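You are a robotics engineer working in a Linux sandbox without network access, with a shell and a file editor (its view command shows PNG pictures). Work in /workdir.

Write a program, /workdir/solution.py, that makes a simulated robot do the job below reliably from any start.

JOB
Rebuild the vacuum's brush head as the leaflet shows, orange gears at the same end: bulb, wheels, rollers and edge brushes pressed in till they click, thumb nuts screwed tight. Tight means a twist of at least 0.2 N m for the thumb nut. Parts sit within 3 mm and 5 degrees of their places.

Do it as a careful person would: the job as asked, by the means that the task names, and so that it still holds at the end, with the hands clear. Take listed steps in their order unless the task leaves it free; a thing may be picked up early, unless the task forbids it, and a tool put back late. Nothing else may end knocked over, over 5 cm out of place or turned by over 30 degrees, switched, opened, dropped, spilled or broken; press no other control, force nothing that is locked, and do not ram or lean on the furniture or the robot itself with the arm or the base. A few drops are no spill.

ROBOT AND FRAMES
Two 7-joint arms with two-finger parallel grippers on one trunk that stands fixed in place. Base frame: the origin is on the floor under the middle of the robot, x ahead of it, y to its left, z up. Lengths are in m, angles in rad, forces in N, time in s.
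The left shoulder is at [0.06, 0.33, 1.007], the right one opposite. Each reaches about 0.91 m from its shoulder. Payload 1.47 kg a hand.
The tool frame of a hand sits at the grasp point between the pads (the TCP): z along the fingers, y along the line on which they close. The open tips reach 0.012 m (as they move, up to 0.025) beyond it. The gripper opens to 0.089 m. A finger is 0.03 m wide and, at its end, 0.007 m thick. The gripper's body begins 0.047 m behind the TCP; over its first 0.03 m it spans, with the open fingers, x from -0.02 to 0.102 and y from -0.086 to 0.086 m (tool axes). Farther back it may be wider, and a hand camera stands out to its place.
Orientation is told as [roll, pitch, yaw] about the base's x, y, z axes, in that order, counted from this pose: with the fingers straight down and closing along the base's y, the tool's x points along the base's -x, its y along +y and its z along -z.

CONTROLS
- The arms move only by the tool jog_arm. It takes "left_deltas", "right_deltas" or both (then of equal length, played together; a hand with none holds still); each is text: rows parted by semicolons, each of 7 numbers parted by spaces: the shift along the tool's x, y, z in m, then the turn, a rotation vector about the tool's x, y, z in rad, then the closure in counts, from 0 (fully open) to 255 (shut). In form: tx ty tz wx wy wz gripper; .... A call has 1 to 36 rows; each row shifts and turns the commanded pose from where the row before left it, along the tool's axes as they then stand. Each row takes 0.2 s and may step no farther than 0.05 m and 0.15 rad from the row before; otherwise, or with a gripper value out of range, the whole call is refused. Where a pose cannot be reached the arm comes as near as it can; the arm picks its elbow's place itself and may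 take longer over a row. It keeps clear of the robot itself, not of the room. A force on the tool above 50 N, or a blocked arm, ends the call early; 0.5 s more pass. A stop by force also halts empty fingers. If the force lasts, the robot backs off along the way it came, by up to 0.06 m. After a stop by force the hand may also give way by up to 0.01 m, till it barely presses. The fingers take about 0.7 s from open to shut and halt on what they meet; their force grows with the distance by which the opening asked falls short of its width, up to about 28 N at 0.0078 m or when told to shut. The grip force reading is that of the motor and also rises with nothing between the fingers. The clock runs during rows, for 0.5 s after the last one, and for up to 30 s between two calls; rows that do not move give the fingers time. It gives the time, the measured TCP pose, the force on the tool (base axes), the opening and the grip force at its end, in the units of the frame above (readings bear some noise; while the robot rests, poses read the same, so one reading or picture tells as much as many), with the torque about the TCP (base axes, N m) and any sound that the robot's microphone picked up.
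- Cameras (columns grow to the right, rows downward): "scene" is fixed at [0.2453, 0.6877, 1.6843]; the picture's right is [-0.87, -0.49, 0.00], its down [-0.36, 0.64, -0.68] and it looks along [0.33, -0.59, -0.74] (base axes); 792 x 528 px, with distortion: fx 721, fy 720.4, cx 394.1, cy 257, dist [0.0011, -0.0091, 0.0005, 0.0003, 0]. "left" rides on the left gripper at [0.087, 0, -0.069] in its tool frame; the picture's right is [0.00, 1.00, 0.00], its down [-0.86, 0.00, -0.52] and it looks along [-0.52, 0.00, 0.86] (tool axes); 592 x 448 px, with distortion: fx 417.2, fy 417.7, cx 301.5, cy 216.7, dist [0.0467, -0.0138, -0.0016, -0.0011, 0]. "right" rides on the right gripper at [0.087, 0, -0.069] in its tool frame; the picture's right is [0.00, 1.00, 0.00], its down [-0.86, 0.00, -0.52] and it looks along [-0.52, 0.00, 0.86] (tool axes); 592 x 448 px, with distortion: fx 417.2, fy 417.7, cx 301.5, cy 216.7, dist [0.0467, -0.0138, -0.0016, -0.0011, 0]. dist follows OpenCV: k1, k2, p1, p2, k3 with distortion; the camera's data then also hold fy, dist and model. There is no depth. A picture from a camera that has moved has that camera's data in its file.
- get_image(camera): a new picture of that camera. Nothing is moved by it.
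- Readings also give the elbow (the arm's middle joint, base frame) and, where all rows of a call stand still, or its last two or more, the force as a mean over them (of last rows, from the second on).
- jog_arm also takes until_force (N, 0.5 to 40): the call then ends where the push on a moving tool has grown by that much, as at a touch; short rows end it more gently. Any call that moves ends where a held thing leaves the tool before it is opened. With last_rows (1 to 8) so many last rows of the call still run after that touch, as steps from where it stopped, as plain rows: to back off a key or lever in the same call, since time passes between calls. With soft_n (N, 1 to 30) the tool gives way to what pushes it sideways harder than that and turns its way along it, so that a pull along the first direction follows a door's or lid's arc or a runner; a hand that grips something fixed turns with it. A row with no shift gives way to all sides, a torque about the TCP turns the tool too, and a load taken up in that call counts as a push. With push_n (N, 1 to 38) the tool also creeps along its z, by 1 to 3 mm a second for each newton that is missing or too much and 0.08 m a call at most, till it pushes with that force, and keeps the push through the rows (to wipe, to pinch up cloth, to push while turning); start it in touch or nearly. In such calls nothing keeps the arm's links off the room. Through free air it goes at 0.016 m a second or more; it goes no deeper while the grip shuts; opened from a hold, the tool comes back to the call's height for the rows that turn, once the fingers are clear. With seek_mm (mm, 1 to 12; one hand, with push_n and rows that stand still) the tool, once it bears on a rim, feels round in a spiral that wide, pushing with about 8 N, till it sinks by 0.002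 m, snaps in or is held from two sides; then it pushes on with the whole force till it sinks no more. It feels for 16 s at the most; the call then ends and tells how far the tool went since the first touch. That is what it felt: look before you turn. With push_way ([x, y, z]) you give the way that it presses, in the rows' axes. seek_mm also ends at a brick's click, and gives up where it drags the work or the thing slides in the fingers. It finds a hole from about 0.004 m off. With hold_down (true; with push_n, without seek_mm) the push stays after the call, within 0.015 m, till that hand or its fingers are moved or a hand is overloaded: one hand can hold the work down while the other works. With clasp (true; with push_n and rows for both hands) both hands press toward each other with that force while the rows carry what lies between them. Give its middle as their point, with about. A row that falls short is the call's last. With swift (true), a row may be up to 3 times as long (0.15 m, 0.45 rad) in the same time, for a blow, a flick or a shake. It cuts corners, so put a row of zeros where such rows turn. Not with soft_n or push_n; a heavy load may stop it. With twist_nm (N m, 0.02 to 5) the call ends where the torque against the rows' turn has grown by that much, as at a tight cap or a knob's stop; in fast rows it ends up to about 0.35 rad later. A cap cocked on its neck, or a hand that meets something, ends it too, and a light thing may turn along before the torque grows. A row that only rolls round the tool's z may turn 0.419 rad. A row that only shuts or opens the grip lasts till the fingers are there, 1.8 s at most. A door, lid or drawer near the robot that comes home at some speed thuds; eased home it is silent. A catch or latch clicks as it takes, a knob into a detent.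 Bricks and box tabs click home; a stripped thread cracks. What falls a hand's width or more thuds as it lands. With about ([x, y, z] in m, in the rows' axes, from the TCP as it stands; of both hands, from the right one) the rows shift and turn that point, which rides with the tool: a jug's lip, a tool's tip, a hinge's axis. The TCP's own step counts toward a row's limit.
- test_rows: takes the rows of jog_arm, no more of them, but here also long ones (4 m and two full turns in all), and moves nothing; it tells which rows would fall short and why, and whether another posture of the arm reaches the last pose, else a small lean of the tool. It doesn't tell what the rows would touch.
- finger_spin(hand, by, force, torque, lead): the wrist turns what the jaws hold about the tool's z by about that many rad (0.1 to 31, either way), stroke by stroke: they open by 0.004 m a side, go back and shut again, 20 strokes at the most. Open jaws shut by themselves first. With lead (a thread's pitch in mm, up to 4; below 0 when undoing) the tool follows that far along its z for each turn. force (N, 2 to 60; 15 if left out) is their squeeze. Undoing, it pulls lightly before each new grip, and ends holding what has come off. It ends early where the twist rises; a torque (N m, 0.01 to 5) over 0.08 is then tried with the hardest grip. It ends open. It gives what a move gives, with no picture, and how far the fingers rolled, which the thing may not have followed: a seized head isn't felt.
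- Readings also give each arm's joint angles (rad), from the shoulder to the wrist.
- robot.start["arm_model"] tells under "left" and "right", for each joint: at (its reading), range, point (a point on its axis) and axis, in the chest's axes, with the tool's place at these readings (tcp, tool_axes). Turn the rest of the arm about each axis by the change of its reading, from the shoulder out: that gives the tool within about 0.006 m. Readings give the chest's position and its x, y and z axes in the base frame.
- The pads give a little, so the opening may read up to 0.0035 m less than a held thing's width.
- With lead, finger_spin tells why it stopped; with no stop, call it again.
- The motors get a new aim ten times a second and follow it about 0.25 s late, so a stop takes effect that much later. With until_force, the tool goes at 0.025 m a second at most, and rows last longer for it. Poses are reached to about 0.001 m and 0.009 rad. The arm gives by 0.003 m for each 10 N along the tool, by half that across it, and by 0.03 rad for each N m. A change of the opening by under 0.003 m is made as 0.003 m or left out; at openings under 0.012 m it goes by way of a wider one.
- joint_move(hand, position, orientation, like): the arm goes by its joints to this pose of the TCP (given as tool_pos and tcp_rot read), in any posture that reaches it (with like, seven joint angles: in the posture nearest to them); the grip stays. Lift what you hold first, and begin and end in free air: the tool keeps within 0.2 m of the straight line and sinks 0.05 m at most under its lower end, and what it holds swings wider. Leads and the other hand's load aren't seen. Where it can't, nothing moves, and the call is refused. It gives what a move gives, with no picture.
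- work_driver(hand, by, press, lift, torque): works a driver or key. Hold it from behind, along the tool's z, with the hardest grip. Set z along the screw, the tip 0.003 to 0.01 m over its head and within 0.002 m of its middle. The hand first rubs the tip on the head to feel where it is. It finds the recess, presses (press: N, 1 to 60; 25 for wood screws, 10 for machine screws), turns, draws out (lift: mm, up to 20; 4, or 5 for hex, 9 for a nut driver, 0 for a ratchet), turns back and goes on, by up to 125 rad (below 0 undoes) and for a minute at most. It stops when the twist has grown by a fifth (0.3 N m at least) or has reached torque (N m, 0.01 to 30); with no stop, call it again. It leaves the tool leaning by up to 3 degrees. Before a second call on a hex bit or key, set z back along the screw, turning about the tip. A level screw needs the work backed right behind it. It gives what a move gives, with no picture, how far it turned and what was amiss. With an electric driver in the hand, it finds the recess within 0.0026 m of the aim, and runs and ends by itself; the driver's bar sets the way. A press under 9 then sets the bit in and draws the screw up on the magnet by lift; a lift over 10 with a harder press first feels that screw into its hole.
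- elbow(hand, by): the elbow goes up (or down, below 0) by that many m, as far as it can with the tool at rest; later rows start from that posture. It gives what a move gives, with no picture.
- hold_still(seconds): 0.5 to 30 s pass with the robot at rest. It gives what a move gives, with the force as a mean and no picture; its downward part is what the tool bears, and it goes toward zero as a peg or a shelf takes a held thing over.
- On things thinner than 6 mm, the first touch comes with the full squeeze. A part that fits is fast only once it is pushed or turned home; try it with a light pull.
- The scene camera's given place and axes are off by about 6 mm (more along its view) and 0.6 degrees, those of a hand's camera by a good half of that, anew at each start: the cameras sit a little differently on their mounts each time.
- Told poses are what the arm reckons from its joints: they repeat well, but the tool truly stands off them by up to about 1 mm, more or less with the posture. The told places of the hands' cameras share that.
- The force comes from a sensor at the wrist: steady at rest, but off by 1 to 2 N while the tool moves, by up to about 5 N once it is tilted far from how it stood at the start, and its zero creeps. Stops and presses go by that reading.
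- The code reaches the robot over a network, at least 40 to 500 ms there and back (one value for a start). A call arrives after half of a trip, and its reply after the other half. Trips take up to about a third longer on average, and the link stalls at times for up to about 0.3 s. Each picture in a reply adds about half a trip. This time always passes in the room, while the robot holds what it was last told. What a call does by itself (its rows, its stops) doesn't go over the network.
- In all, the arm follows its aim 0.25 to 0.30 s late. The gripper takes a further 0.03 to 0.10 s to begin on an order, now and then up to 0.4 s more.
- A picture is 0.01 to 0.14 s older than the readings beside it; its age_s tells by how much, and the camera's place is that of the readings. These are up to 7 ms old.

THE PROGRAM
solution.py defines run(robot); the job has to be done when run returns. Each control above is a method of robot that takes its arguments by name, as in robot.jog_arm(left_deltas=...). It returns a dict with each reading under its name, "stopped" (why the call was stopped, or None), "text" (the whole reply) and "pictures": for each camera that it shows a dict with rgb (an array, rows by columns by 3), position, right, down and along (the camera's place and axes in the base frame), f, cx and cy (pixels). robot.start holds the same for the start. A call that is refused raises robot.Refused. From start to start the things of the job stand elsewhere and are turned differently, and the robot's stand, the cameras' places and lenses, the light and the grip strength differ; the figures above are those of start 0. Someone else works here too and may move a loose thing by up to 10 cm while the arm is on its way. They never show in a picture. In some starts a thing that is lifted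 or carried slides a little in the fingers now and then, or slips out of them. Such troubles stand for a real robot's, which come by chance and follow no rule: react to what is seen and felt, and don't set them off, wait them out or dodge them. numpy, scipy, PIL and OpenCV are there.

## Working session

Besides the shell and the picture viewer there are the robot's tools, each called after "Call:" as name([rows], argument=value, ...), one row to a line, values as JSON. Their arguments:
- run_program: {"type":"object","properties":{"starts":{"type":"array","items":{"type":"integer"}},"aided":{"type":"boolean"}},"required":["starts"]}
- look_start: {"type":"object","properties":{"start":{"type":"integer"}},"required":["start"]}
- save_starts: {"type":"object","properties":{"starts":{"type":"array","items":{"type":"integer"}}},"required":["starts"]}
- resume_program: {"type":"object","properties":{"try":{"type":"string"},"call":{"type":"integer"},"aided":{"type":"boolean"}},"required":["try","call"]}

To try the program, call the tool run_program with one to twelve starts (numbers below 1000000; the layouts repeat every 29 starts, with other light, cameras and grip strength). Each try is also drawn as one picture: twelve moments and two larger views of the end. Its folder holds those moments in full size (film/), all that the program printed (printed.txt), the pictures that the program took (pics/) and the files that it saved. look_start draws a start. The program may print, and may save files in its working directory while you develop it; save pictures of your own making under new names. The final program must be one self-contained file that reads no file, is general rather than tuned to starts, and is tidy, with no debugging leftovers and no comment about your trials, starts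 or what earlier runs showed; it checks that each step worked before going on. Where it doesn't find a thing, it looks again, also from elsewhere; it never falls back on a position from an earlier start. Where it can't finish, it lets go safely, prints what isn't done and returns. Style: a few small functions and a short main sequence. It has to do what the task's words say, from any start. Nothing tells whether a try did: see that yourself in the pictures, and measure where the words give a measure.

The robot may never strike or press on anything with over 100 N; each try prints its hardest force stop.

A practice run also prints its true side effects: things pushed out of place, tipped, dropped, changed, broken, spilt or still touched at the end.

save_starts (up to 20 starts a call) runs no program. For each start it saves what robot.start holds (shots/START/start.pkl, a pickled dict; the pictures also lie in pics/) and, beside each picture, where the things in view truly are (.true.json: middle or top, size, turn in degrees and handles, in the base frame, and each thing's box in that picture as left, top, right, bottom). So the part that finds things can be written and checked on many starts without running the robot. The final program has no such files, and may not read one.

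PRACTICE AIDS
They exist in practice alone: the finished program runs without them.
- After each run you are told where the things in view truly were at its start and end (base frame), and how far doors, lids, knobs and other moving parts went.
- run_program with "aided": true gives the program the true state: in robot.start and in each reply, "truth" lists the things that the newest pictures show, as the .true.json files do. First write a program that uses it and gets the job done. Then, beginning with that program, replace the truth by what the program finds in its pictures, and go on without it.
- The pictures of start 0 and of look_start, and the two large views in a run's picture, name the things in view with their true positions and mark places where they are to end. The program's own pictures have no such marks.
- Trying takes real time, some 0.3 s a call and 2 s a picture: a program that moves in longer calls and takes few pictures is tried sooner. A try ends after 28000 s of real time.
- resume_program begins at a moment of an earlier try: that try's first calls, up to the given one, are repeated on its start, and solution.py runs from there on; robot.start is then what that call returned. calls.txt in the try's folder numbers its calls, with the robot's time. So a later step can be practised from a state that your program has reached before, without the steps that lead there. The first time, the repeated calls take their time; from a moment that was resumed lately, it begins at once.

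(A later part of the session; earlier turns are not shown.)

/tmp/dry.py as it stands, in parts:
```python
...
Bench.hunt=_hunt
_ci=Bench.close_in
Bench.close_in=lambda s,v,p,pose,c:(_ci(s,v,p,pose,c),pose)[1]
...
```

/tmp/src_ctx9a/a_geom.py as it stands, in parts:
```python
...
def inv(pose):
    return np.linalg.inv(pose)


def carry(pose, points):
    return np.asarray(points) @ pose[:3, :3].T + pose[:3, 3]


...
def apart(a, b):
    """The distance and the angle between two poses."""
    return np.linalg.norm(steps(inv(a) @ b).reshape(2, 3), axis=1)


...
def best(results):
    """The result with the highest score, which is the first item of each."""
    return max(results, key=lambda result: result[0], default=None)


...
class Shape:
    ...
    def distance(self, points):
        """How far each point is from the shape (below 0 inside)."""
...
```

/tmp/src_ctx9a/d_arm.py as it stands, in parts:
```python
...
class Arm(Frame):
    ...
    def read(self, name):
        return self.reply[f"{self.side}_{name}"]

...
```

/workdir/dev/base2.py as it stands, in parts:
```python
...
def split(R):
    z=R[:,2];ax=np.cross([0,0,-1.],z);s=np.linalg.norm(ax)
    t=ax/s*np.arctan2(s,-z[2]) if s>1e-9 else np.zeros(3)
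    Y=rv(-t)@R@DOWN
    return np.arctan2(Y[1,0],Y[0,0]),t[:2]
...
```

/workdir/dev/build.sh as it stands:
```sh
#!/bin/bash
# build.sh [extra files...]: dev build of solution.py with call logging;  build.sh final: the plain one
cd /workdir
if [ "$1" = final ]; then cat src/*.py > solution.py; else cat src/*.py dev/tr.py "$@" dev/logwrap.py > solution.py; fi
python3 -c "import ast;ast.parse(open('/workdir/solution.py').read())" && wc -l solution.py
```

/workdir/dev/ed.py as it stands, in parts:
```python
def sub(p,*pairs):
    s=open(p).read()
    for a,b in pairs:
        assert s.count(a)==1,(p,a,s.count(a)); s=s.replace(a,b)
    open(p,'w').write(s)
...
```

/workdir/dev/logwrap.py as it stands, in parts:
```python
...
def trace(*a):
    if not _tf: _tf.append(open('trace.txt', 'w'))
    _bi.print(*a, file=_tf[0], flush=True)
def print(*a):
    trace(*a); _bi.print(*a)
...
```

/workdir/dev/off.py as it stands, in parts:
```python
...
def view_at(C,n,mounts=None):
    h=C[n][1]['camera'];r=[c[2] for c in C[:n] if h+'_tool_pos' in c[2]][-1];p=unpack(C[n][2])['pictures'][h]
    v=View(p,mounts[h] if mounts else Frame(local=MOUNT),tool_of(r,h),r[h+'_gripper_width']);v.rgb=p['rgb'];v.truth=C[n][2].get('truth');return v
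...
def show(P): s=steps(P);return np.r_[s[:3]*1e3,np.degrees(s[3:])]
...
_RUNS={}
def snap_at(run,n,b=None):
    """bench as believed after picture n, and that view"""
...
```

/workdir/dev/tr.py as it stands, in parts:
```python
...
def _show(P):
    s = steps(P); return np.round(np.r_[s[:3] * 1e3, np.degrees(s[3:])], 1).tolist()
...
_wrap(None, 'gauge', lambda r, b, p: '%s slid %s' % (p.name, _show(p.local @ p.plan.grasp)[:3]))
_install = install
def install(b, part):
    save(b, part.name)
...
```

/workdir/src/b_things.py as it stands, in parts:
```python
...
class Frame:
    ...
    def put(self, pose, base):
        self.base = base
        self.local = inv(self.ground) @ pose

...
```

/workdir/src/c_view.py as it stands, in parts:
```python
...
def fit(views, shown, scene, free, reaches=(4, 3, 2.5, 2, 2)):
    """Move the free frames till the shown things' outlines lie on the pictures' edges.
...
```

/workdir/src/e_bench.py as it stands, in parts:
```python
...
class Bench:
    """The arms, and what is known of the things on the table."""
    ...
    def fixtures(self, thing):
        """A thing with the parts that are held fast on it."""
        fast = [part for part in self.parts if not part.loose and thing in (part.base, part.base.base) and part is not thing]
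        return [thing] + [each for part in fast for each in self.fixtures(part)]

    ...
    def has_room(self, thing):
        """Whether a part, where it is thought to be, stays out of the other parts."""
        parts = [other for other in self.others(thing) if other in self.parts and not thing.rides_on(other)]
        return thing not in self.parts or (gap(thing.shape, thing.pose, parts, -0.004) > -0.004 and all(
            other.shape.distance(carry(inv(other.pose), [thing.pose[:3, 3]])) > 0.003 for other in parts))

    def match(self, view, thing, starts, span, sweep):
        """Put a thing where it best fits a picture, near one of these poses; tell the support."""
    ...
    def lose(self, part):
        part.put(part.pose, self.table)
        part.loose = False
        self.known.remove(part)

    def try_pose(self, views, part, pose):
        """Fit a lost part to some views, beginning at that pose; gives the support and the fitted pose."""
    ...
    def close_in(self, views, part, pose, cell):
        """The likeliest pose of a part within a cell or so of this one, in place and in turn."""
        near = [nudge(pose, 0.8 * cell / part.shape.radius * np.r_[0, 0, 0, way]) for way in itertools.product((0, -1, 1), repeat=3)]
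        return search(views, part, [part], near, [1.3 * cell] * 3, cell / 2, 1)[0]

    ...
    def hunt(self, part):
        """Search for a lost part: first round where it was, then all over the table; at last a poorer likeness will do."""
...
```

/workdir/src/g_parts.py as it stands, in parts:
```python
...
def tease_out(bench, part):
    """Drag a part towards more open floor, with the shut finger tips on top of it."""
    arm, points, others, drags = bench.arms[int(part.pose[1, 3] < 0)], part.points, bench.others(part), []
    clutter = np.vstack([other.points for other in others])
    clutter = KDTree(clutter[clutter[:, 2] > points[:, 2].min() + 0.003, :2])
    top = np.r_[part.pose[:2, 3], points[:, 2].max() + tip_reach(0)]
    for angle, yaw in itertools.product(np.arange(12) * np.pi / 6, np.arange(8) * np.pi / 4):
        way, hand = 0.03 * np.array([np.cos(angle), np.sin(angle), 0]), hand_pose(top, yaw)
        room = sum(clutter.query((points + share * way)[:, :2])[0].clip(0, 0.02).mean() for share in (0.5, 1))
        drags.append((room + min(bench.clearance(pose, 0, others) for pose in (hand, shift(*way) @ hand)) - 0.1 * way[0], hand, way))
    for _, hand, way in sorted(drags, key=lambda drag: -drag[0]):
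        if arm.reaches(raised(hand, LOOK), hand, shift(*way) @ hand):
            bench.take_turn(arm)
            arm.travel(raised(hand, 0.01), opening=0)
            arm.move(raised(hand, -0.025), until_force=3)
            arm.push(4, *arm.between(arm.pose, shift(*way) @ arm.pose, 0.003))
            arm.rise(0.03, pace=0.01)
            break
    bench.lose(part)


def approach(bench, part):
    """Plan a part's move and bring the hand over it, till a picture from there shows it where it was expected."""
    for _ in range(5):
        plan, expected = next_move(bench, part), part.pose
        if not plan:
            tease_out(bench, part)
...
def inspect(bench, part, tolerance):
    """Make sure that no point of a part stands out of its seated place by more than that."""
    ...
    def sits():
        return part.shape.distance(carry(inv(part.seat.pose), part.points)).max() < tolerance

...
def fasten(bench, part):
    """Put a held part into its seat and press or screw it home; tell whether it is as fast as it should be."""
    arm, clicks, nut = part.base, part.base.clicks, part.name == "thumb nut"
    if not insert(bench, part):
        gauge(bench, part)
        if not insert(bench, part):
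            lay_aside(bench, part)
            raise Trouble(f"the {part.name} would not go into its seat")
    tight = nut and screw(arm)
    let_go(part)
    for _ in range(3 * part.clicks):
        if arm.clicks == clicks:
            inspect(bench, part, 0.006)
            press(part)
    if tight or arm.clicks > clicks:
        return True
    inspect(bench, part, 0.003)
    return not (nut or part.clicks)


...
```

```bash
cd /workdir; cat > /tmp/q5.py <<'E'
exec(open('/workdir/dev/off.py').read())
import re
for run in sys.argv[1:]:
    pics=[]
    for line in open(f'/workdir/runs/{run}/trace.txt'):
        m=re.match(r'  #(\d+) pic',line)
        if m: pics.append(int(m[1]))
        if line.startswith('    lower') or 'push_n' in line: pics=[]
        if line.startswith('    inspect') and pics:
            name=line[12:].split(' true')[0].strip()
            if name in ('bulb','rear wheel','front roller','edge brush') and 0: continue
            try: b,v=snap_at(run,pics[-1])
            except KeyError: continue
            C=_RUNS[run][0];views=[view_at(C,n,{a.side:a.mount for a in b.arms}) for n in pics[-3:]]
            part=[p for p in b.parts if p.name==name and p.base is p.seat.base and apart(p.pose,p.seat.pose)[0]<.01]
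            if not part: continue
            part=part[-1];pose=part.seat.pose
            fit(views,b.fixtures(b.shell),b.known,{b.shell:(1,1,.3,.1,.1,.4)});pose=part.seat.pose
            b.lose(part);s,_=b.try_pose(views,part,pose)
            print(run[-3:],'%-14s'%name,len(views),'score %.2f out %.1f'%(s,1e3*part.shape.distance(carry(inv(part.seat.pose),part.points)).max()),show(inv(pose)@part.pose).round(1),line.split(' true')[-1].strip()[:40])
E
(OMP_NUM_THREADS=1 timeout 570 python3 /tmp/q5.py 018_start101 018_start102 021_start201 021_start202 > /tmp/o1 2>&1 &  OMP_NUM_THREADS=1 timeout 570 python3 /tmp/q5.py 018_start103 018_start104 021_start203 021_start204 > /tmp/o2 2>&1; wait); cat /tmp/o1 /tmp/o2 | sort -k2,3 -s
```

```text
101 bearing block  1 score 0.61 out 2.0 [ 0.7 -0.9 -1.3 -1.4 -1.2 -0.5] [0.8, 0.6, -0.3] yaw -90.0 tilt 0
101 bearing block  1 score 0.62 out 2.1 [-1.2 -0.9 -1.3 -0.8  1.2  0.2] [0.2, 0.8, -0.2] yaw 90.0 tilt 0
102 bearing block  1 score 0.62 out 1.8 [ 0.7 -0.9 -0.3 -1.5 -1.3 -0.4] [0.2, -0.2, 0.1] yaw -90.0 tilt 0
102 bearing block  1 score 0.65 out 1.0 [-0.3 -0.3 -0.1 -1.1  1.8  0.6] [0.3, -0.4, -0.1] yaw 90.0 tilt 0
202 bearing block  1 score 0.53 out 1.6 [-0.4 -0.8 -1.3 -0.3  1.3  0. ] [-0.8, -0.4, 0.8] yaw -90.0 tilt 0
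103 bearing block  1 score 0.62 out 1.9 [ 0.7 -1.1 -0.8 -1.8 -1.2 -0.9] [-0.3, -0.1, 0.2] yaw -91.0 tilt 0
103 bearing block  1 score 0.62 out 1.2 [-0.6 -0.3 -0.3 -0.9  1.2  0.3] [-0.1, 0.1, -0.3] yaw 90.0 tilt 0
104 bearing block  1 score 0.60 out 2.0 [ 0.7 -0.9 -0.1 -1.9 -1.5 -0.6] [-1.0, -0.2, 0.6] yaw -91.0 tilt 0
104 bearing block  1 score 0.61 out 0.9 [-0.2 -0.3 -0.1 -1.2  1.5  0. ] [-0.3, -0.4, 1.3] yaw 88.0 tilt 0
101 brush roll     2 score 0.24 out 1.1 [-0.6  0.7  0.   0.9 -0.2 -0.1] [1.5, 1.7, 0.4] yaw -90.0 tilt 11
102 brush roll     3 score 0.28 out 3.0 [  2.3   0.5   1.1 -16.9  -0.3  -0.1] [0.6, -0.1, 0.7] yaw -90.0 tilt 11
103 brush roll     3 score 0.30 out 1.2 [  0.3   0.6  -0.4 -10.4   0.2   0.1] [0.4, 1.6, -0.4] yaw -90.0 tilt 11
104 brush roll     2 score 0.19 out 1.0 [ 0.2  0.1 -0.2 -0.8  0.  -0.4] [-0.1, 0.2, 0.7] yaw -93.0 tilt 11
101 bulb           1 score 0.74 out 0.8 [-0.1 -0.4 -0.   2.5  0.8 -0.1] [1.5, 0.7, 0.9] yaw -130.0 tilt 0
101 bulb           1 score 0.79 out 0.6 [ 0.  -0.  -0.4  2.1  0.5 -0. ] [1.4, 0.3, 0.0] yaw -130.0 tilt 0
102 bulb           1 score 0.79 out 1.2 [-0.  -0.6  0.5  3.3  0.5 -0. ] [-1.5, 0.2, 0.4] yaw -110.0 tilt 0
102 bulb           1 score 0.74 out 0.9 [-0.   0.1 -0.3  2.9  0.8 -0.1] [0.1, -0.3, 0.1] yaw -110.0 tilt 0
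103 bulb           1 score 0.72 out 1.0 [-0.2 -0.4  0.4  3.2  0.8 -0. ] [0.5, 1.2, 0.9] yaw -130.0 tilt 0
103 bulb           1 score 0.71 out 1.0 [ 0.   0.2 -0.   2.9  0.7 -0. ] [-0.3, -0.2, -0.1] yaw -130.0 tilt 0
104 bulb           1 score 0.78 out 1.2 [-0.  -0.4  0.9  3.2  0.6 -0. ] [-1.5, 0.6, 1.8] yaw -132.0 tilt 0
104 bulb           1 score 0.76 out 0.8 [-0.   0.2  0.1  2.3  0.6 -0. ] [-0.6, 0.4, 0.7] yaw -132.0 tilt 0
201 circuit board  2 score 0.17 out 1.1 [ 0.8 -0.6 -0.  -1.4  0.4  0.2] [-0.2, -3.7, 4.5] yaw -90.0 tilt 13
102 edge brush     1 score 0.52 out 0.5 [-0.3 -0.2  0.3 -0.4 -0.3  0.4] [0.7, 0.7, 2.9] yaw 92.0 tilt 0
102 edge brush     1 score 0.41 out 1.7 [-0.4 -0.   0.9  2.   2.7  0.9] [0.7, 1.8, 2.0] yaw 91.0 tilt 0
102 edge brush     1 score 0.60 out 1.8 [ 1.1  0.2  1.1 -0.   0.2  0.9] [3.0, -127.1, -17.4] yaw -90.0 tilt 11
102 edge brush     1 score 0.60 out 1.5 [ 1.2  0.4  0.1  0.1 -1.   0.9] [4.7, -124.5, -17.2] yaw -90.0 tilt 11
103 edge brush     1 score 0.38 out 1.1 [-0.2  0.2 -0.1  0.1  3.2 -1.8] [57.3, 70.8, -29.2] yaw -88.0 tilt 11
103 edge brush     1 score 0.44 out 1.1 [-0.7 -0.1 -0.4 -1.6 -1.   0.2] [58.4, 69.1, -29.5] yaw -89.0 tilt 11
103 edge brush     1 score 0.57 out 1.0 [ 0.4 -0.1 -0.1  0.1 -0.6  1.7] [-0.4, -0.1, 2.6] yaw 91.0 tilt 0
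103 edge brush     1 score 0.53 out 1.3 [ 0.8  0.2 -0.6  0.3  0.1  1.2] [-0.2, -0.1, 2.1] yaw 92.0 tilt 0
104 edge brush     1 score 0.51 out 2.0 [-0.9 -0.3  1.4  0.7  0.5  1.5] [-0.8, 0.4, 1.0] yaw 88.0 tilt 0
104 edge brush     1 score 0.34 out 1.2 [0.2 0.7 0.  2.3 1.8 2.1] [-0.4, 1.3, 0.7] yaw 87.0 tilt 0
104 edge brush     1 score 0.62 out 1.6 [ 0.8  0.3  1.2 -0.3 -1.7  0.8] [-7.0, -127.2, -20.1] yaw -94.0 tilt 11
104 edge brush     1 score 0.59 out 2.0 [ 1.4  0.5  0.7  0.3 -3.3  0.3] [-4.9, -124.9, -19.5] yaw -94.0 tilt 11
102 front roller   1 score 0.55 out 0.8 [-0.3  0.   0.7  0.  -0.2  0.4] [96.6, -132.6, -40.8] yaw -89.0 tilt 11
102 front roller   1 score 0.57 out 1.4 [-0.9 -0.4  1.   0.  -1.  -0.2] [101.2, -130.1, -40.0] yaw -89.0 tilt 11
102 front roller   1 score 0.58 out 2.1 [ 1.1  0.4  1.8 -0.   0.5  1.1] [0.3, -0.1, 2.2] yaw -89.0 tilt 11
103 front roller   1 score 0.49 out 0.5 [ 0.   0.2  0.2 -0.  -0.8 -0.5] [98.8, -131.6, -40.2] yaw -90.0 tilt 11
103 front roller   1 score 0.57 out 0.9 [-0.6 -0.2  0.7 -0.  -0.6 -0.4] [99.4, -131.8, -40.0] yaw -90.0 tilt 11
103 front roller   1 score 0.53 out 2.0 [ 1.3  0.5  1.3  0.   2.  -0.9] [0.6, 0.7, 2.1] yaw -89.0 tilt 11
103 front roller   1 score 0.53 out 2.2 [ 1.   0.4  1.6  0.   1.6 -0.8] [0.3, 0.7, 2.5] yaw -88.0 tilt 11
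104 front roller   1 score 0.58 out 2.5 [-1.  -0.6  1.7 -0.  -2.4 -0.7] [103.0, -135.6, -41.9] yaw -89.0 tilt 11
104 front roller   1 score 0.60 out 1.8 [ 0.9  0.2  1.5 -0.  -0.1  1.1] [0.2, -1.0, -0.6] yaw -89.0 tilt 11
101 idler gear     1 score 0.42 out 2.3 [-0.6  0.3  2.2 -0.  -0.3  0.2] [1.2, 0.6, 0.2] yaw 90.0 tilt 11
102 idler gear     1 score 0.47 out 3.5 [-0.7  1.   3.2 -0.  -1.2  0.1] [0.8, 0.2, 0.9] yaw 89.0 tilt 11
201 idler gear     1 score 0.63 out 1.4 [ 1.   0.6  0.7 -0.   0.9 -0.1] [0.0, -1.4, 2.2] yaw 90.0 tilt 11
103 idler gear     1 score 0.43 out 3.0 [-0.8  1.   2.7  0.   0.1  1.3] [0.7, 0.0, 0.7] yaw 90.0 tilt 11
104 idler gear     1 score 0.46 out 3.1 [-1.   1.1  2.8  0.  -0.2  0.1] [0.1, 0.7, 1.6] yaw 89.0 tilt 11
101 lens           1 score 0.56 out 2.7 [-0.5  0.4 -1.7  1.6  1.2 -0.4] [1.4, 0.4, 0.4] yaw 90.0 tilt 0
102 lens           1 score 0.58 out 1.0 [ 0.2  0.7 -0.5 -0.2 -0.1  0.3] [0.9, 0.1, 0.3] yaw 90.0 tilt 0
103 lens           1 score 0.58 out 1.8 [-0.2 -0.1 -1.4  0.8  0.5 -0.1] [-0.2, -0.3, -0.4] yaw 90.0 tilt 0
104 lens           1 score 0.66 out 2.3 [-0.1  0.5  0.5 -0.6  1.5 -0.9] [0.0, 1.2, 1.1] yaw 88.0 tilt 0
204 lens           1 score 0.62 out 2.0 [ 0.1  0.2 -0.5 -0.3 -1.5  1.1] [0.2, -0.9, -0.7] yaw -89.0 tilt 0
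101 motor          1 score 0.41 out 1.1 [ 0.5  0.4 -0.6 -0.3 -0.7  0.4] [0.8, -9.5, -0.3] yaw -90.0 tilt 11
102 motor          1 score 0.41 out 1.6 [ 0.3  0.7  0.4 -0.  -0.5  0.6] [0.5, -10.2, 0.3] yaw -90.0 tilt 11
103 motor          1 score 0.40 out 1.1 [ 0.5  0.3 -0.3 -0.1 -0.7  0.7] [0.8, -10.3, 0.6] yaw -90.0 tilt 11
104 motor          1 score 0.44 out 1.9 [ 0.7  0.4 -1.3 -0.  -0.5 -0.7] [1.0, -11.2, 0.0] yaw -92.0 tilt 11
102 rear wheel     1 score 0.45 out 1.3 [ 1.  -0.3  0.3 -0.  -0.9  0.1] [-0.8, -0.6, 1.4] yaw 90.0 tilt 11
102 rear wheel     1 score 0.45 out 0.6 [-0.1  0.2 -0.4 -0.  -0.5  0.4] [-0.8, -1.2, 1.1] yaw 90.0 tilt 11
102 rear wheel     1 score 0.58 out 0.6 [-0.2  0.1  0.1 -0.   0.8  0.7] [1.2, 0.9, 1.9] yaw -90.0 tilt 11
102 rear wheel     1 score 0.59 out 0.4 [-0.  -0.2  0.  -0.   0.9  0.5] [-0.1, 1.1, 1.7] yaw -90.0 tilt 15
103 rear wheel     1 score 0.46 out 1.3 [ 0.8  0.3  0.9  0.  -0.6 -0.2] [-0.5, -0.6, 2.3] yaw 90.0 tilt 11
103 rear wheel     1 score 0.45 out 0.6 [ 0.2  0.1  0.5  0.  -0.5 -0.5] [-0.5, -0.3, 1.4] yaw 89.0 tilt 11
103 rear wheel     1 score 0.53 out 0.4 [-0.1  0.1  0.1 -0.1  0.9  0.3] [0.6, 0.7, 1.3] yaw -90.0 tilt 11
103 rear wheel     1 score 0.54 out 0.5 [-0.  -0.3  0.2 -0.   0.8  0.1] [0.8, 0.2, 1.7] yaw -90.0 tilt 13
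104 rear wheel     1 score 0.53 out 1.4 [ 0.  -0.5  1.1 -0.   1.   0.3] [0.3, 1.1, 0.9] yaw 87.0 tilt 11
104 rear wheel     1 score 0.50 out 0.6 [-0.   0.2 -0.3 -0.  -0.7 -0.6] [0.8, 0.1, 1.3] yaw 87.0 tilt 10
104 rear wheel     1 score 0.60 out 0.6 [-0.2 -0.4  0.2  0.   0.4 -0.8] [-0.3, 0.6, 2.2] yaw -93.0 tilt 11
104 rear wheel     1 score 0.58 out 0.6 [-0.  -0.3 -0.2  0.   0.8 -0.7] [-0.0, 0.7, 2.5] yaw -93.0 tilt 19
204 rear wheel     1 score 0.44 out 1.0 [ 0.2 -0.   0.9  0.  -0.7 -0.9] [-0.6, -1.2, 0.6] yaw 90.0 tilt 34
102 sole plate     1 score 0.66 out 0.3 [ 0.1  0.   0.   0.  -0.1 -0. ] [0.3, 0.2, 9.2] yaw -89.0 tilt 0
103 sole plate     1 score 0.63 out 0.5 [-0.1  0.1 -0.1  0.  -0.1 -0. ] [0.4, 1.4, 9.7] yaw -89.0 tilt 0
104 sole plate     1 score 0.65 out 3.3 [-1.7  0.1  2.2  0.1  0.2 -0.1] [0.1, 0.5, 8.2] yaw -91.0 tilt 0
203 sole plate     1 score 0.60 out 0.3 [ 0.  -0.1 -0.1  0.  -0.1 -0. ] [-0.4, -0.6, 8.5] yaw -90.0 tilt 0
102 squeegee       1 score 0.00 out 1.2 [ 0.2  0.1 -0.6 -0.6 -0.6 -0.1] [0.1, -0.2, 1.6] yaw 91.0 tilt 0
103 squeegee       1 score 0.00 out 0.9 [ 0.3  0.3 -0.   2.  -0.3 -0.2] [0.9, -0.4, 2.5] yaw 92.0 tilt 0
104 squeegee       1 score 0.00 out 2.3 [ 0.2  0.5 -0.9 -1.3 -1.2 -0.5] [-0.7, -1.7, 5.3] yaw 87.0 tilt 5
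203 squeegee       1 score 0.00 out 1.3 [ 0.7 -0.5  0.3 -1.5  0.4 -0.4] [-1.5, 0.1, 1.1] yaw -109.0 tilt 180
```

```bash
cd /workdir; cat > /tmp/e9.py <<'E'
exec(open('/workdir/dev/ed.py').read())
sub('src/e_bench.py',('[thing.pose[:3, 3]])) > 0.003 for other in parts))','[thing.pose[:3, 3]])) > 0.001 for other in parts))'))
G='src/g_parts.py'
sub(G,
('''    bench.lose(part)
    if bench.try_pose(views, part, pose)[0] < 0.3 or not sits():
        bench.hunt(part)
        bench.known.remove(part)
    bench.known.append(part)
''','''    bench.lose(part)
    score, pose = best([bench.try_pose(views, part, start) for start in (pose, bench.close_in(views, part, pose, 0.004))])
    part.put(pose, bench.table)
    if score > 0.25 and sits():
        bench.known.append(part)
    else:
        bench.hunt(part)
'''),
('inspect(bench, part, 0.003)','inspect(bench, part, 0.004)'))
sub('dev/tr.py',("_install = install\n","""_tp = Bench.try_pose
def _tp2(s, v, p, pose):
    r = _tp(s, v, p, pose)
    if __import__('sys')._getframe(1).f_code.co_name == 'inspect' or __import__('sys')._getframe(2).f_code.co_name == 'inspect':
        trace('    seatfit %s %d views %.2f out %.1f' % (p.name, len(v), r[0], 1e3 * p.shape.distance(carry(inv(p.seat.pose) @ r[1], p.shape.skin)).max()), _show(inv(p.seat.pose) @ r[1])[:3])
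    return r
Bench.try_pose = _tp2
_install = install
"""))
E
python3 /tmp/e9.py; sed -i 's/^_ci=Bench.close_in/Bench.try_pose=lambda s,v,p,pose:(0.5,pose)\n_ci=Bench.close_in/' /tmp/dry.py; OMP_NUM_THREADS=1 timeout 500 python3 /tmp/dry.py 23 2>&1 | tail -32; python3 -m pyflakes --version; cat src/*.py > /tmp/all.py; python3 -m pyflakes /tmp/all.py
```

```text
===== 23 brush roll
   jog left 7 [633.94 431.4  110.33] 1 83.0 {}
   pic left
TAKE SEAT l Y(34.5, -11, (0, 0, 0)) lean 1>0 open 16
   jog left 1 [633.8  431.24  70.33] 1 110.0 {}
   jog left 1 [633.47 430.87  35.33] 1 110.0 {'until_force': 5}
   jog left 1 [633.47 430.87  35.33] 1 255.0 {}
   jog left 5 [633.47 430.86  60.33] 1 255.0 {}
   jog left 17 [540.78  58.73 128.4 ] 0 255.0 {}
   pic left
   jog left 2 [540.78  58.73  67.4 ] 0 255.0 {'until_force': 6}
   pic left
   jog left 1 [540.78  58.73  63.4 ] 0 255.0 {'until_force': 6}
   jog left 8 [540.78  58.74  48.4 ] 0 255.0 {'until_force': 4}
   jog left 1 [540.78  58.74  48.4 ] 0 142.0 {}
   jog left 6 [540.79  58.75  74.4 ] 0 142.0 {}
   jog left 10 [575.01  39.4  236.31] 0 0.0 {}
   pic left
   jog left 10 [531.31  20.57 236.31] 0 0.0 {}
   pic left
   jog left 19 [568.56  86.55 236.31] 0 0.0 {}
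   pic left
RESULT True
python3.13: No module named pyflakes
python3.13: No module named pyflakes
```

```bash
cd /workdir; dev/build.sh
```

```text
1745 solution.py
```

Call:
run_program(starts=[292,294,295,296], aided=true)

```text
start 292: the program ran to its end; ended at 1604 s after 618 calls; force stops 0; side effects: bh plate is still touched; picture: runs/022_start292/film.png
truly, at the start (base frame, m): brush head shell middle [0.684, 0.009, 0.78], turned 19.0 degrees; brush roll middle [0.703, 0.388, 0.778], turned 2.0 degrees; brush motor middle [0.837, 0.26, 0.772], turned -88.0 degrees; idler gear middle [0.641, 0.323, 0.773], turned -88.0 degrees; circuit board middle [0.72, 0.231, 0.773], turned -88.0 degrees; headlamp lens middle [0.77, 0.258, 0.774], turned -88.0 degrees; sole plate middle [0.748, -0.33, 0.771], turned -90.0 degrees; squeegee strip middle [0.618, -0.33, 0.764], turned -90.0 degrees; bearing block middle [0.653, 0.264, 0.774], turned -88.0 degrees; bearing block middle [0.655, 0.209, 0.774], turned -88.0 degrees; headlamp bulb middle [0.706, 0.321, 0.77], turned -88.0 degrees; rear wheel middle [0.582, 0.296, 0.779], turned -88.0 degrees; front roller middle [0.61, -0.225, 0.766], turned -90.0 degrees; edge brush middle [0.56, -0.235, 0.763], turned 0.0 degrees; thumb nut middle [0.549, -0.299, 0.76], turned 22.0 degrees; rear wheel middle [0.585, 0.221, 0.779], turned -88.0 degrees
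truly, at the end (base frame, m): brush head shell middle [0.554, -0.071, 0.78], turned -97.0 degrees; brush roll middle [0.522, -0.068, 0.789], turned -97.0 degrees; brush motor middle [0.576, -0.135, 0.776], turned -97.0 degrees; circuit board middle [0.59, -0.025, 0.773], turned -97.0 degrees; headlamp lens middle [0.465, -0.061, 0.774], turned 83.0 degrees; sole plate middle [0.555, -0.072, 0.923], turned -97.0 degrees; bearing block middle [0.535, 0.05, 0.774], turned 83.0 degrees; bearing block middle [0.508, -0.186, 0.774], turned -97.0 degrees; headlamp bulb middle [0.485, -0.063, 0.77], turned -137.0 degrees; rear wheel middle [0.634, 0.035, 0.793], turned -97.0 degrees; edge brush middle [0.547, -0.326, 0.763], turned 0.0 degrees; thumb nut middle [0.536, -0.39, 0.76], turned 22.0 degrees; rear wheel middle [0.607, -0.193, 0.793], turned 83.0 degrees; thumb nut middle [0.533, -0.445, 0.76], turned -117.0 degrees; brush head drive tray middle [0.629, 0.403, 0.767], turned -90.0 degrees; brush head sole tray middle [0.677, -0.42, 0.759], turned -90.0 degrees
Mishap: the left arm was stopped on its way: stopped in row 19 (left hand): the held thing left the tool; the commanded pose is now the measured one.
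Mishap: no hand can grip the rear wheel where it lies.
Mishap: the sole plate slipped out of the fingers.
Mishap: the sole plate slipped out of the fingers.
Mishap: the sole plate would not go into its seat.
Mishap: the sole plate would not go into its seat.
Mishap: the sole plate would not go into its seat.
Mishap: the sole plate would not go into its seat.
Mishap: no hand can get hold of the shell.
Mishap: no hand can get hold of the shell.
Mishap: no hand can get hold of the shell.
Mishap: no hand can get hold of the shell.
Mishap: no hand can get hold of the shell.
Mishap: no hand can get hold of the shell.
Mishap: no hand can get hold of the shell.
Mishap: no hand can get hold of the shell.
DEV FAIL sole plate Trouble('the sole plate could not be fitted')
Stopped: the sole plate could not be fitted.
Not done: make the sole plate fast in its seat, make the thumb nut fast in its seat, make the thumb nut fast in its seat, make the front roller fast in its seat, make the front roller fast in its seat, make the squeegee fast in its seat, make the edge brush fast in its seat, make the edge brush fast in its seat, put the trays back.

start 294: the program ran to its end; ended at 2285 s after 1031 calls; force stops 0; side effects: bh plate is still touched; picture: runs/022_start294/film.png
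truly, at the start (base frame, m): brush head shell middle [0.677, -0.093, 0.78], turned -75.0 degrees; brush roll middle [0.747, 0.319, 0.778], turned 2.0 degrees; brush motor middle [0.88, 0.191, 0.772], turned -88.0 degrees; idler gear middle [0.685, 0.255, 0.773], turned -88.0 degrees; circuit board middle [0.763, 0.162, 0.773], turned -88.0 degrees; headlamp lens middle [0.814, 0.189, 0.774], turned -88.0 degrees; sole plate middle [0.798, -0.43, 0.771], turned -90.0 degrees; squeegee strip middle [0.668, -0.43, 0.764], turned -90.0 degrees; bearing block middle [0.697, 0.195, 0.774], turned -88.0 degrees; bearing block middle [0.699, 0.14, 0.774], turned -88.0 degrees; headlamp bulb middle [0.75, 0.252, 0.77], turned -88.0 degrees; rear wheel middle [0.626, 0.227, 0.779], turned -88.0 degrees; front roller middle [0.66, -0.325, 0.766], turned -90.0 degrees; edge brush middle [0.61, -0.335, 0.763], turned 0.0 degrees; thumb nut middle [0.615, -0.4, 0.76], turned -90.0 degrees; rear wheel middle [0.629, 0.152, 0.779], turned -88.0 degrees
truly, at the end (base frame, m): brush head shell middle [0.601, -0.076, 0.78], turned -91.0 degrees; brush roll middle [0.568, -0.073, 0.789], turned -91.0 degrees; brush motor middle [0.627, -0.138, 0.776], turned -90.0 degrees; headlamp lens middle [0.511, -0.078, 0.794], turned 89.0 degrees; sole plate middle [0.599, -0.076, 0.921], turned -91.0 degrees; squeegee strip middle [0.605, -0.429, 0.764], turned -90.0 degrees; bearing block middle [0.57, 0.043, 0.774], turned 89.0 degrees; bearing block middle [0.566, -0.195, 0.774], turned -91.0 degrees; headlamp bulb middle [0.532, -0.075, 0.77], turned -128.0 degrees; front roller middle [0.598, -0.324, 0.766], turned -90.0 degrees; edge brush middle [0.547, -0.334, 0.763], turned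 0.0 degrees; thumb nut middle [0.552, -0.399, 0.76], turned -90.0 degrees; rear wheel middle [0.666, -0.192, 0.793], turned 89.0 degrees; front roller middle [0.597, -0.534, 0.766], turned -90.0 degrees; edge brush middle [0.547, -0.524, 0.763], turned 0.0 degrees; thumb nut middle [0.552, -0.459, 0.76], turned -90.0 degrees
 into its seat.
Mishap: the lens would not go into its seat.
Mishap: the lens would not go into its seat.
Mishap: the lens would not go into its seat.
Mishap: the lens would not go into its seat.
Mishap: the lens slipped out of the fingers.
Mishap: the left arm was stopped on its way: stopped in row 3 (left hand): the held thing left the tool; the commanded pose is now the measured one.
Mishap: the drive tray would not slide into place.
Mishap: the left arm was stopped on its way: stopped in row 4 (left hand): the held thing left the tool; the commanded pose is now the measured one.
Mishap: the left arm was stopped on its way: stopped in row 4 (left hand): the held thing left the tool; the commanded pose is now the measured one.
Mishap: the left arm was stopped on its way: stopped in row 2 (left hand): the held thing left the tool; the commanded pose is now the measured one.
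Mishap: the left arm was stopped on its way: stopped in row 4 (left hand): the held thing left the tool; the commanded pose is now the measured one.
Mishap: the left arm was stopped on its way: stopped in row 3 (left hand): the held thing left the tool; the commanded pose is now the measured one.
Mishap: the left arm was stopped on its way: stopped in row 3 (left hand): the held thing left the tool; the commanded pose is now the measured one.
DEV FAIL lens Trouble('the lens could not be fitted')
Mishap: the sole plate would not go into its seat.
Mishap: the sole plate would not go into its seat.
Mishap: the sole plate would not go into its seat.
Mishap: the sole plate would not go into its seat.
Mishap: no hand can get hold of the shell.
Mishap: no hand can get hold of the shell.
Mishap: no hand can get hold of the shell.
Mishap: no hand can get hold of the shell.
Mishap: no hand can get hold of the shell.
Mishap: no hand can get hold of the shell.
Mishap: no hand can get hold of the shell.
Mishap: no hand can get hold of the shell.
Mishap: no hand can get hold of the shell.
Mishap: no hand can get hold of the shell.
DEV FAIL sole plate Trouble('the sole plate could not be fitted')
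Stopped: the sole plate could not be fitted.
Not done: make the lens fast in its seat, make the sole plate fast in its seat, make the thumb nut fast in its seat, make the thumb nut fast in its seat, make the front roller fast in its seat, make the front roller fast in its seat, make the squeegee fast in its seat, make the edge brush fast in its seat, make the edge brush fast in its seat, put the trays back.

start 295: the program ran to its end; ended at 2263 s after 762 calls; force stops 0; side effects: none; picture: runs/022_start295/film.png
truly, at the start (base frame, m): brush head shell middle [0.691, -0.105, 0.78], turned 15.0 degrees; brush roll middle [0.697, 0.314, 0.778], turned 1.0 degrees; brush motor middle [0.827, 0.183, 0.772], turned -89.0 degrees; idler gear middle [0.633, 0.251, 0.773], turned -89.0 degrees; circuit board middle [0.709, 0.157, 0.773], turned -89.0 degrees; headlamp lens middle [0.761, 0.183, 0.774], turned -89.0 degrees; sole plate middle [0.758, -0.422, 0.771], turned -94.0 degrees; squeegee strip middle [0.628, -0.413, 0.764], turned -94.0 degrees; bearing block middle [0.644, 0.191, 0.774], turned -89.0 degrees; bearing block middle [0.645, 0.136, 0.774], turned -89.0 degrees; headlamp bulb middle [0.698, 0.247, 0.77], turned -89.0 degrees; rear wheel middle [0.574, 0.225, 0.779], turned -89.0 degrees; front roller middle [0.628, -0.308, 0.766], turned -94.0 degrees; edge brush middle [0.584, -0.331, 0.76], turned 96.0 degrees; thumb nut middle [0.577, -0.38, 0.76], turned -94.0 degrees; rear wheel middle [0.575, 0.15, 0.779], turned -89.0 degrees
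truly, at the end (base frame, m): brush head shell middle [0.612, -0.078, 0.78], turned -90.0 degrees; brush roll middle [0.579, -0.077, 0.789], turned -90.0 degrees; idler gear middle [0.611, -0.181, 0.778], turned 90.0 degrees; headlamp lens middle [0.522, -0.077, 0.774], turned 90.0 degrees; sole plate middle [0.612, -0.077, 0.803], turned -90.0 degrees; squeegee strip middle [0.615, -0.077, 0.809], turned 90.0 degrees; rear wheel middle [0.679, 0.037, 0.793], turned -90.0 degrees; front roller middle [0.537, -0.003, 0.808], turned -90.0 degrees; edge brush middle [0.579, -0.203, 0.808], turned 90.0 degrees; thumb nut middle [0.685, -0.128, 0.805], turned 75.0 degrees; rear wheel middle [0.679, -0.193, 0.793], turned 90.0 degrees; front roller middle [0.537, -0.153, 0.808], turned -89.0 degrees; edge brush middle [0.579, 0.049, 0.808], turned 90.0 degrees; thumb nut middle [0.685, -0.028, 0.805], turned 148.0 degrees; brush head drive tray middle [0.629, 0.36, 0.767], turned -91.0 degrees; brush head sole tray middle [0.687, -0.428, 0.759], turned -88.0 degrees
Mishap: the fingers did not get hold of the edge brush.
Mishap: the fingers did not get hold of the edge brush.
Mishap: the fingers did not get hold of the edge brush.
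Mishap: the fingers did not get hold of the edge brush.
Mishap: the fingers did not get hold of the edge brush.
Mishap: the fingers did not get hold of the edge brush.
Mishap: the fingers did not get hold of the edge brush.
Mishap: the fingers did not get hold of the edge brush.
Mishap: the fingers did not get hold of the edge brush.
Stopped: the drive tray would not slide into place.
Not done: put the trays back.

start 296: the program ran to its end; ended at 6626 s after 1973 calls; force stops 2, the hardest at 54 N; side effects: bh shell on the floor; bh roll on the floor; bh bulb on the floor; picture: runs/022_start296/film.png
truly, at the start (base frame, m): brush head shell middle [0.717, -0.052, 0.78], turned -85.0 degrees; brush roll middle [0.747, 0.334, 0.778], turned -1.0 degrees; brush motor middle [0.872, 0.198, 0.772], turned -91.0 degrees; idler gear middle [0.681, 0.273, 0.773], turned -91.0 degrees; circuit board middle [0.753, 0.177, 0.773], turned -91.0 degrees; headlamp lens middle [0.806, 0.2, 0.774], turned -91.0 degrees; sole plate middle [0.802, -0.375, 0.771], turned -89.0 degrees; squeegee strip middle [0.672, -0.378, 0.764], turned -89.0 degrees; bearing block middle [0.689, 0.213, 0.774], turned -91.0 degrees; bearing block middle [0.688, 0.158, 0.774], turned -91.0 degrees; headlamp bulb middle [0.745, 0.267, 0.77], turned -91.0 degrees; rear wheel middle [0.62, 0.25, 0.779], turned -91.0 degrees; front roller middle [0.662, -0.273, 0.766], turned -89.0 degrees; edge brush middle [0.611, -0.285, 0.763], turned 1.0 degrees; thumb nut middle [0.598, -0.348, 0.76], turned 73.0 degrees; rear wheel middle [0.619, 0.175, 0.779], turned -91.0 degrees
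truly, at the end (base frame, m): brush head shell middle [0.396, 0.036, 0.023], turned -94.0 degrees; brush roll middle [0.269, -0.527, 0.018], turned -172.0 degrees; brush motor middle [0.719, -0.175, 0.768], turned -178.0 degrees; idler gear middle [0.731, -0.214, 0.762], turned -88.0 degrees; circuit board middle [0.192, 0.058, 0.049], turned -42.0 degrees; headlamp lens middle [0.702, 0.164, 0.76], turned 167.0 degrees; sole plate middle [0.736, -0.382, 0.771], turned -89.0 degrees; squeegee strip middle [0.605, -0.384, 0.764], turned -89.0 degrees; bearing block middle [0.706, 0.133, 0.756], turned -83.0 degrees; bearing block middle [0.731, 0.198, 0.763], turned -165.0 degrees; rear wheel middle [0.676, 0.427, 0.822], turned -90.0 degrees; front roller middle [0.597, -0.279, 0.766], turned -89.0 degrees; edge brush middle [0.547, -0.289, 0.763], turned 1.0 degrees; thumb nut middle [0.532, -0.352, 0.76], turned 72.0 degrees; rear wheel middle [0.675, 0.427, 0.777], turned 90.0 degrees; front roller middle [0.599, -0.489, 0.766], turned -89.0 degrees
 the shell is nowhere to be seen.
Mishap: the shell is nowhere to be seen.
Mishap: the shell is nowhere to be seen.
Mishap: the shell is nowhere to be seen.
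Mishap: the shell is nowhere to be seen.
Mishap: the shell is nowhere to be seen.
Mishap: the shell is nowhere to be seen.
Mishap: the shell is nowhere to be seen.
Mishap: the shell is nowhere to be seen.
Mishap: the shell is nowhere to be seen.
Mishap: the shell is nowhere to be seen.
DEV FAIL rear wheel Trouble('the rear wheel could not be fitted')
Mishap: the shell is nowhere to be seen.
Mishap: the shell is nowhere to be seen.
Mishap: the shell is nowhere to be seen.
Mishap: the shell is nowhere to be seen.
Mishap: the shell is nowhere to be seen.
Mishap: the shell is nowhere to be seen.
Mishap: the shell is nowhere to be seen.
Mishap: the shell is nowhere to be seen.
Mishap: the shell is nowhere to be seen.
Mishap: the shell is nowhere to be seen.
Mishap: the shell is nowhere to be seen.
Mishap: the shell is nowhere to be seen.
Mishap: the shell is nowhere to be seen.
Mishap: the shell is nowhere to be seen.
DEV FAIL rear wheel Trouble('the rear wheel could not be fitted')
Mishap: the shell is nowhere to be seen.
Mishap: the shell is nowhere to be seen.
Mishap: the shell is nowhere to be seen.
Mishap: the shell is nowhere to be seen.
Mishap: the shell is nowhere to be seen.
Mishap: the shell is nowhere to be seen.
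Mishap: the shell is nowhere to be seen.
Mishap: the shell is nowhere to be seen.
Mishap: the shell is nowhere to be seen.
Mishap: the shell is nowhere to be seen.
Mishap: the shell is nowhere to be seen.
Mishap: the shell is nowhere to be seen.
Mishap: the shell is nowhere to be seen.
Mishap: the shell is nowhere to be seen.
DEV FAIL sole plate Trouble('the sole plate could not be fitted')
Stopped: the sole plate could not be fitted.
Not done: make the bulb fast in its seat, make the idler gear fast in its seat, make the bearing block fast in its seat, make the bearing block fast in its seat, make the motor fast in its seat, make the lens fast in its seat, make the brush roll fast in its seat, make the rear wheel fast in its seat, make the rear wheel fast in its seat, make the sole plate fast in its seat, make the thumb nut fast in its seat, make the thumb nut fast in its seat, make the front roller fast in its seat, make the front roller fast in its seat, make the squeegee fast in its seat, make the edge brush fast in its seat, make the edge brush fast in its seat, put the trays back.
```

```bash
cd /workdir; for r in 292 294 295 296; do echo == $r; grep "real" runs/022_start$r/trace.txt | tail -1; done; grep -n "^--- state\|Mishap\|DEV" runs/022_start296/trace.txt | cut -c1-120 | head -24
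```

```text
== 292
  #602 pic right  real 5001
== 294
  #1015 pic right  real 6706
== 295
  #760 pic left  real 6206
== 296
  #1971 pic right  real 20925
92:--- state 33 circuit board
167:--- state 86 bulb
252:Mishap: the shell is nowhere to be seen.
286:Mishap: the shell is nowhere to be seen.
321:Mishap: the shell is nowhere to be seen.
355:Mishap: the shell is nowhere to be seen.
390:Mishap: the shell is nowhere to be seen.
424:Mishap: the shell is nowhere to be seen.
459:Mishap: the shell is nowhere to be seen.
493:Mishap: the shell is nowhere to be seen.
528:Mishap: the shell is nowhere to be seen.
562:Mishap: the shell is nowhere to be seen.
597:Mishap: the shell is nowhere to be seen.
631:Mishap: the shell is nowhere to be seen.
666:Mishap: the shell is nowhere to be seen.
700:Mishap: the shell is nowhere to be seen.
701:DEV FAIL bulb Trouble('the bulb could not be fitted')
710:--- state 411 idler gear
741:Mishap: the shell is nowhere to be seen.
762:Mishap: the shell is nowhere to be seen.
782:Mishap: the shell is nowhere to be seen.
802:Mishap: the shell is nowhere to be seen.
823:Mishap: the shell is nowhere to be seen.
843:Mishap: the shell is nowhere to be seen.
```

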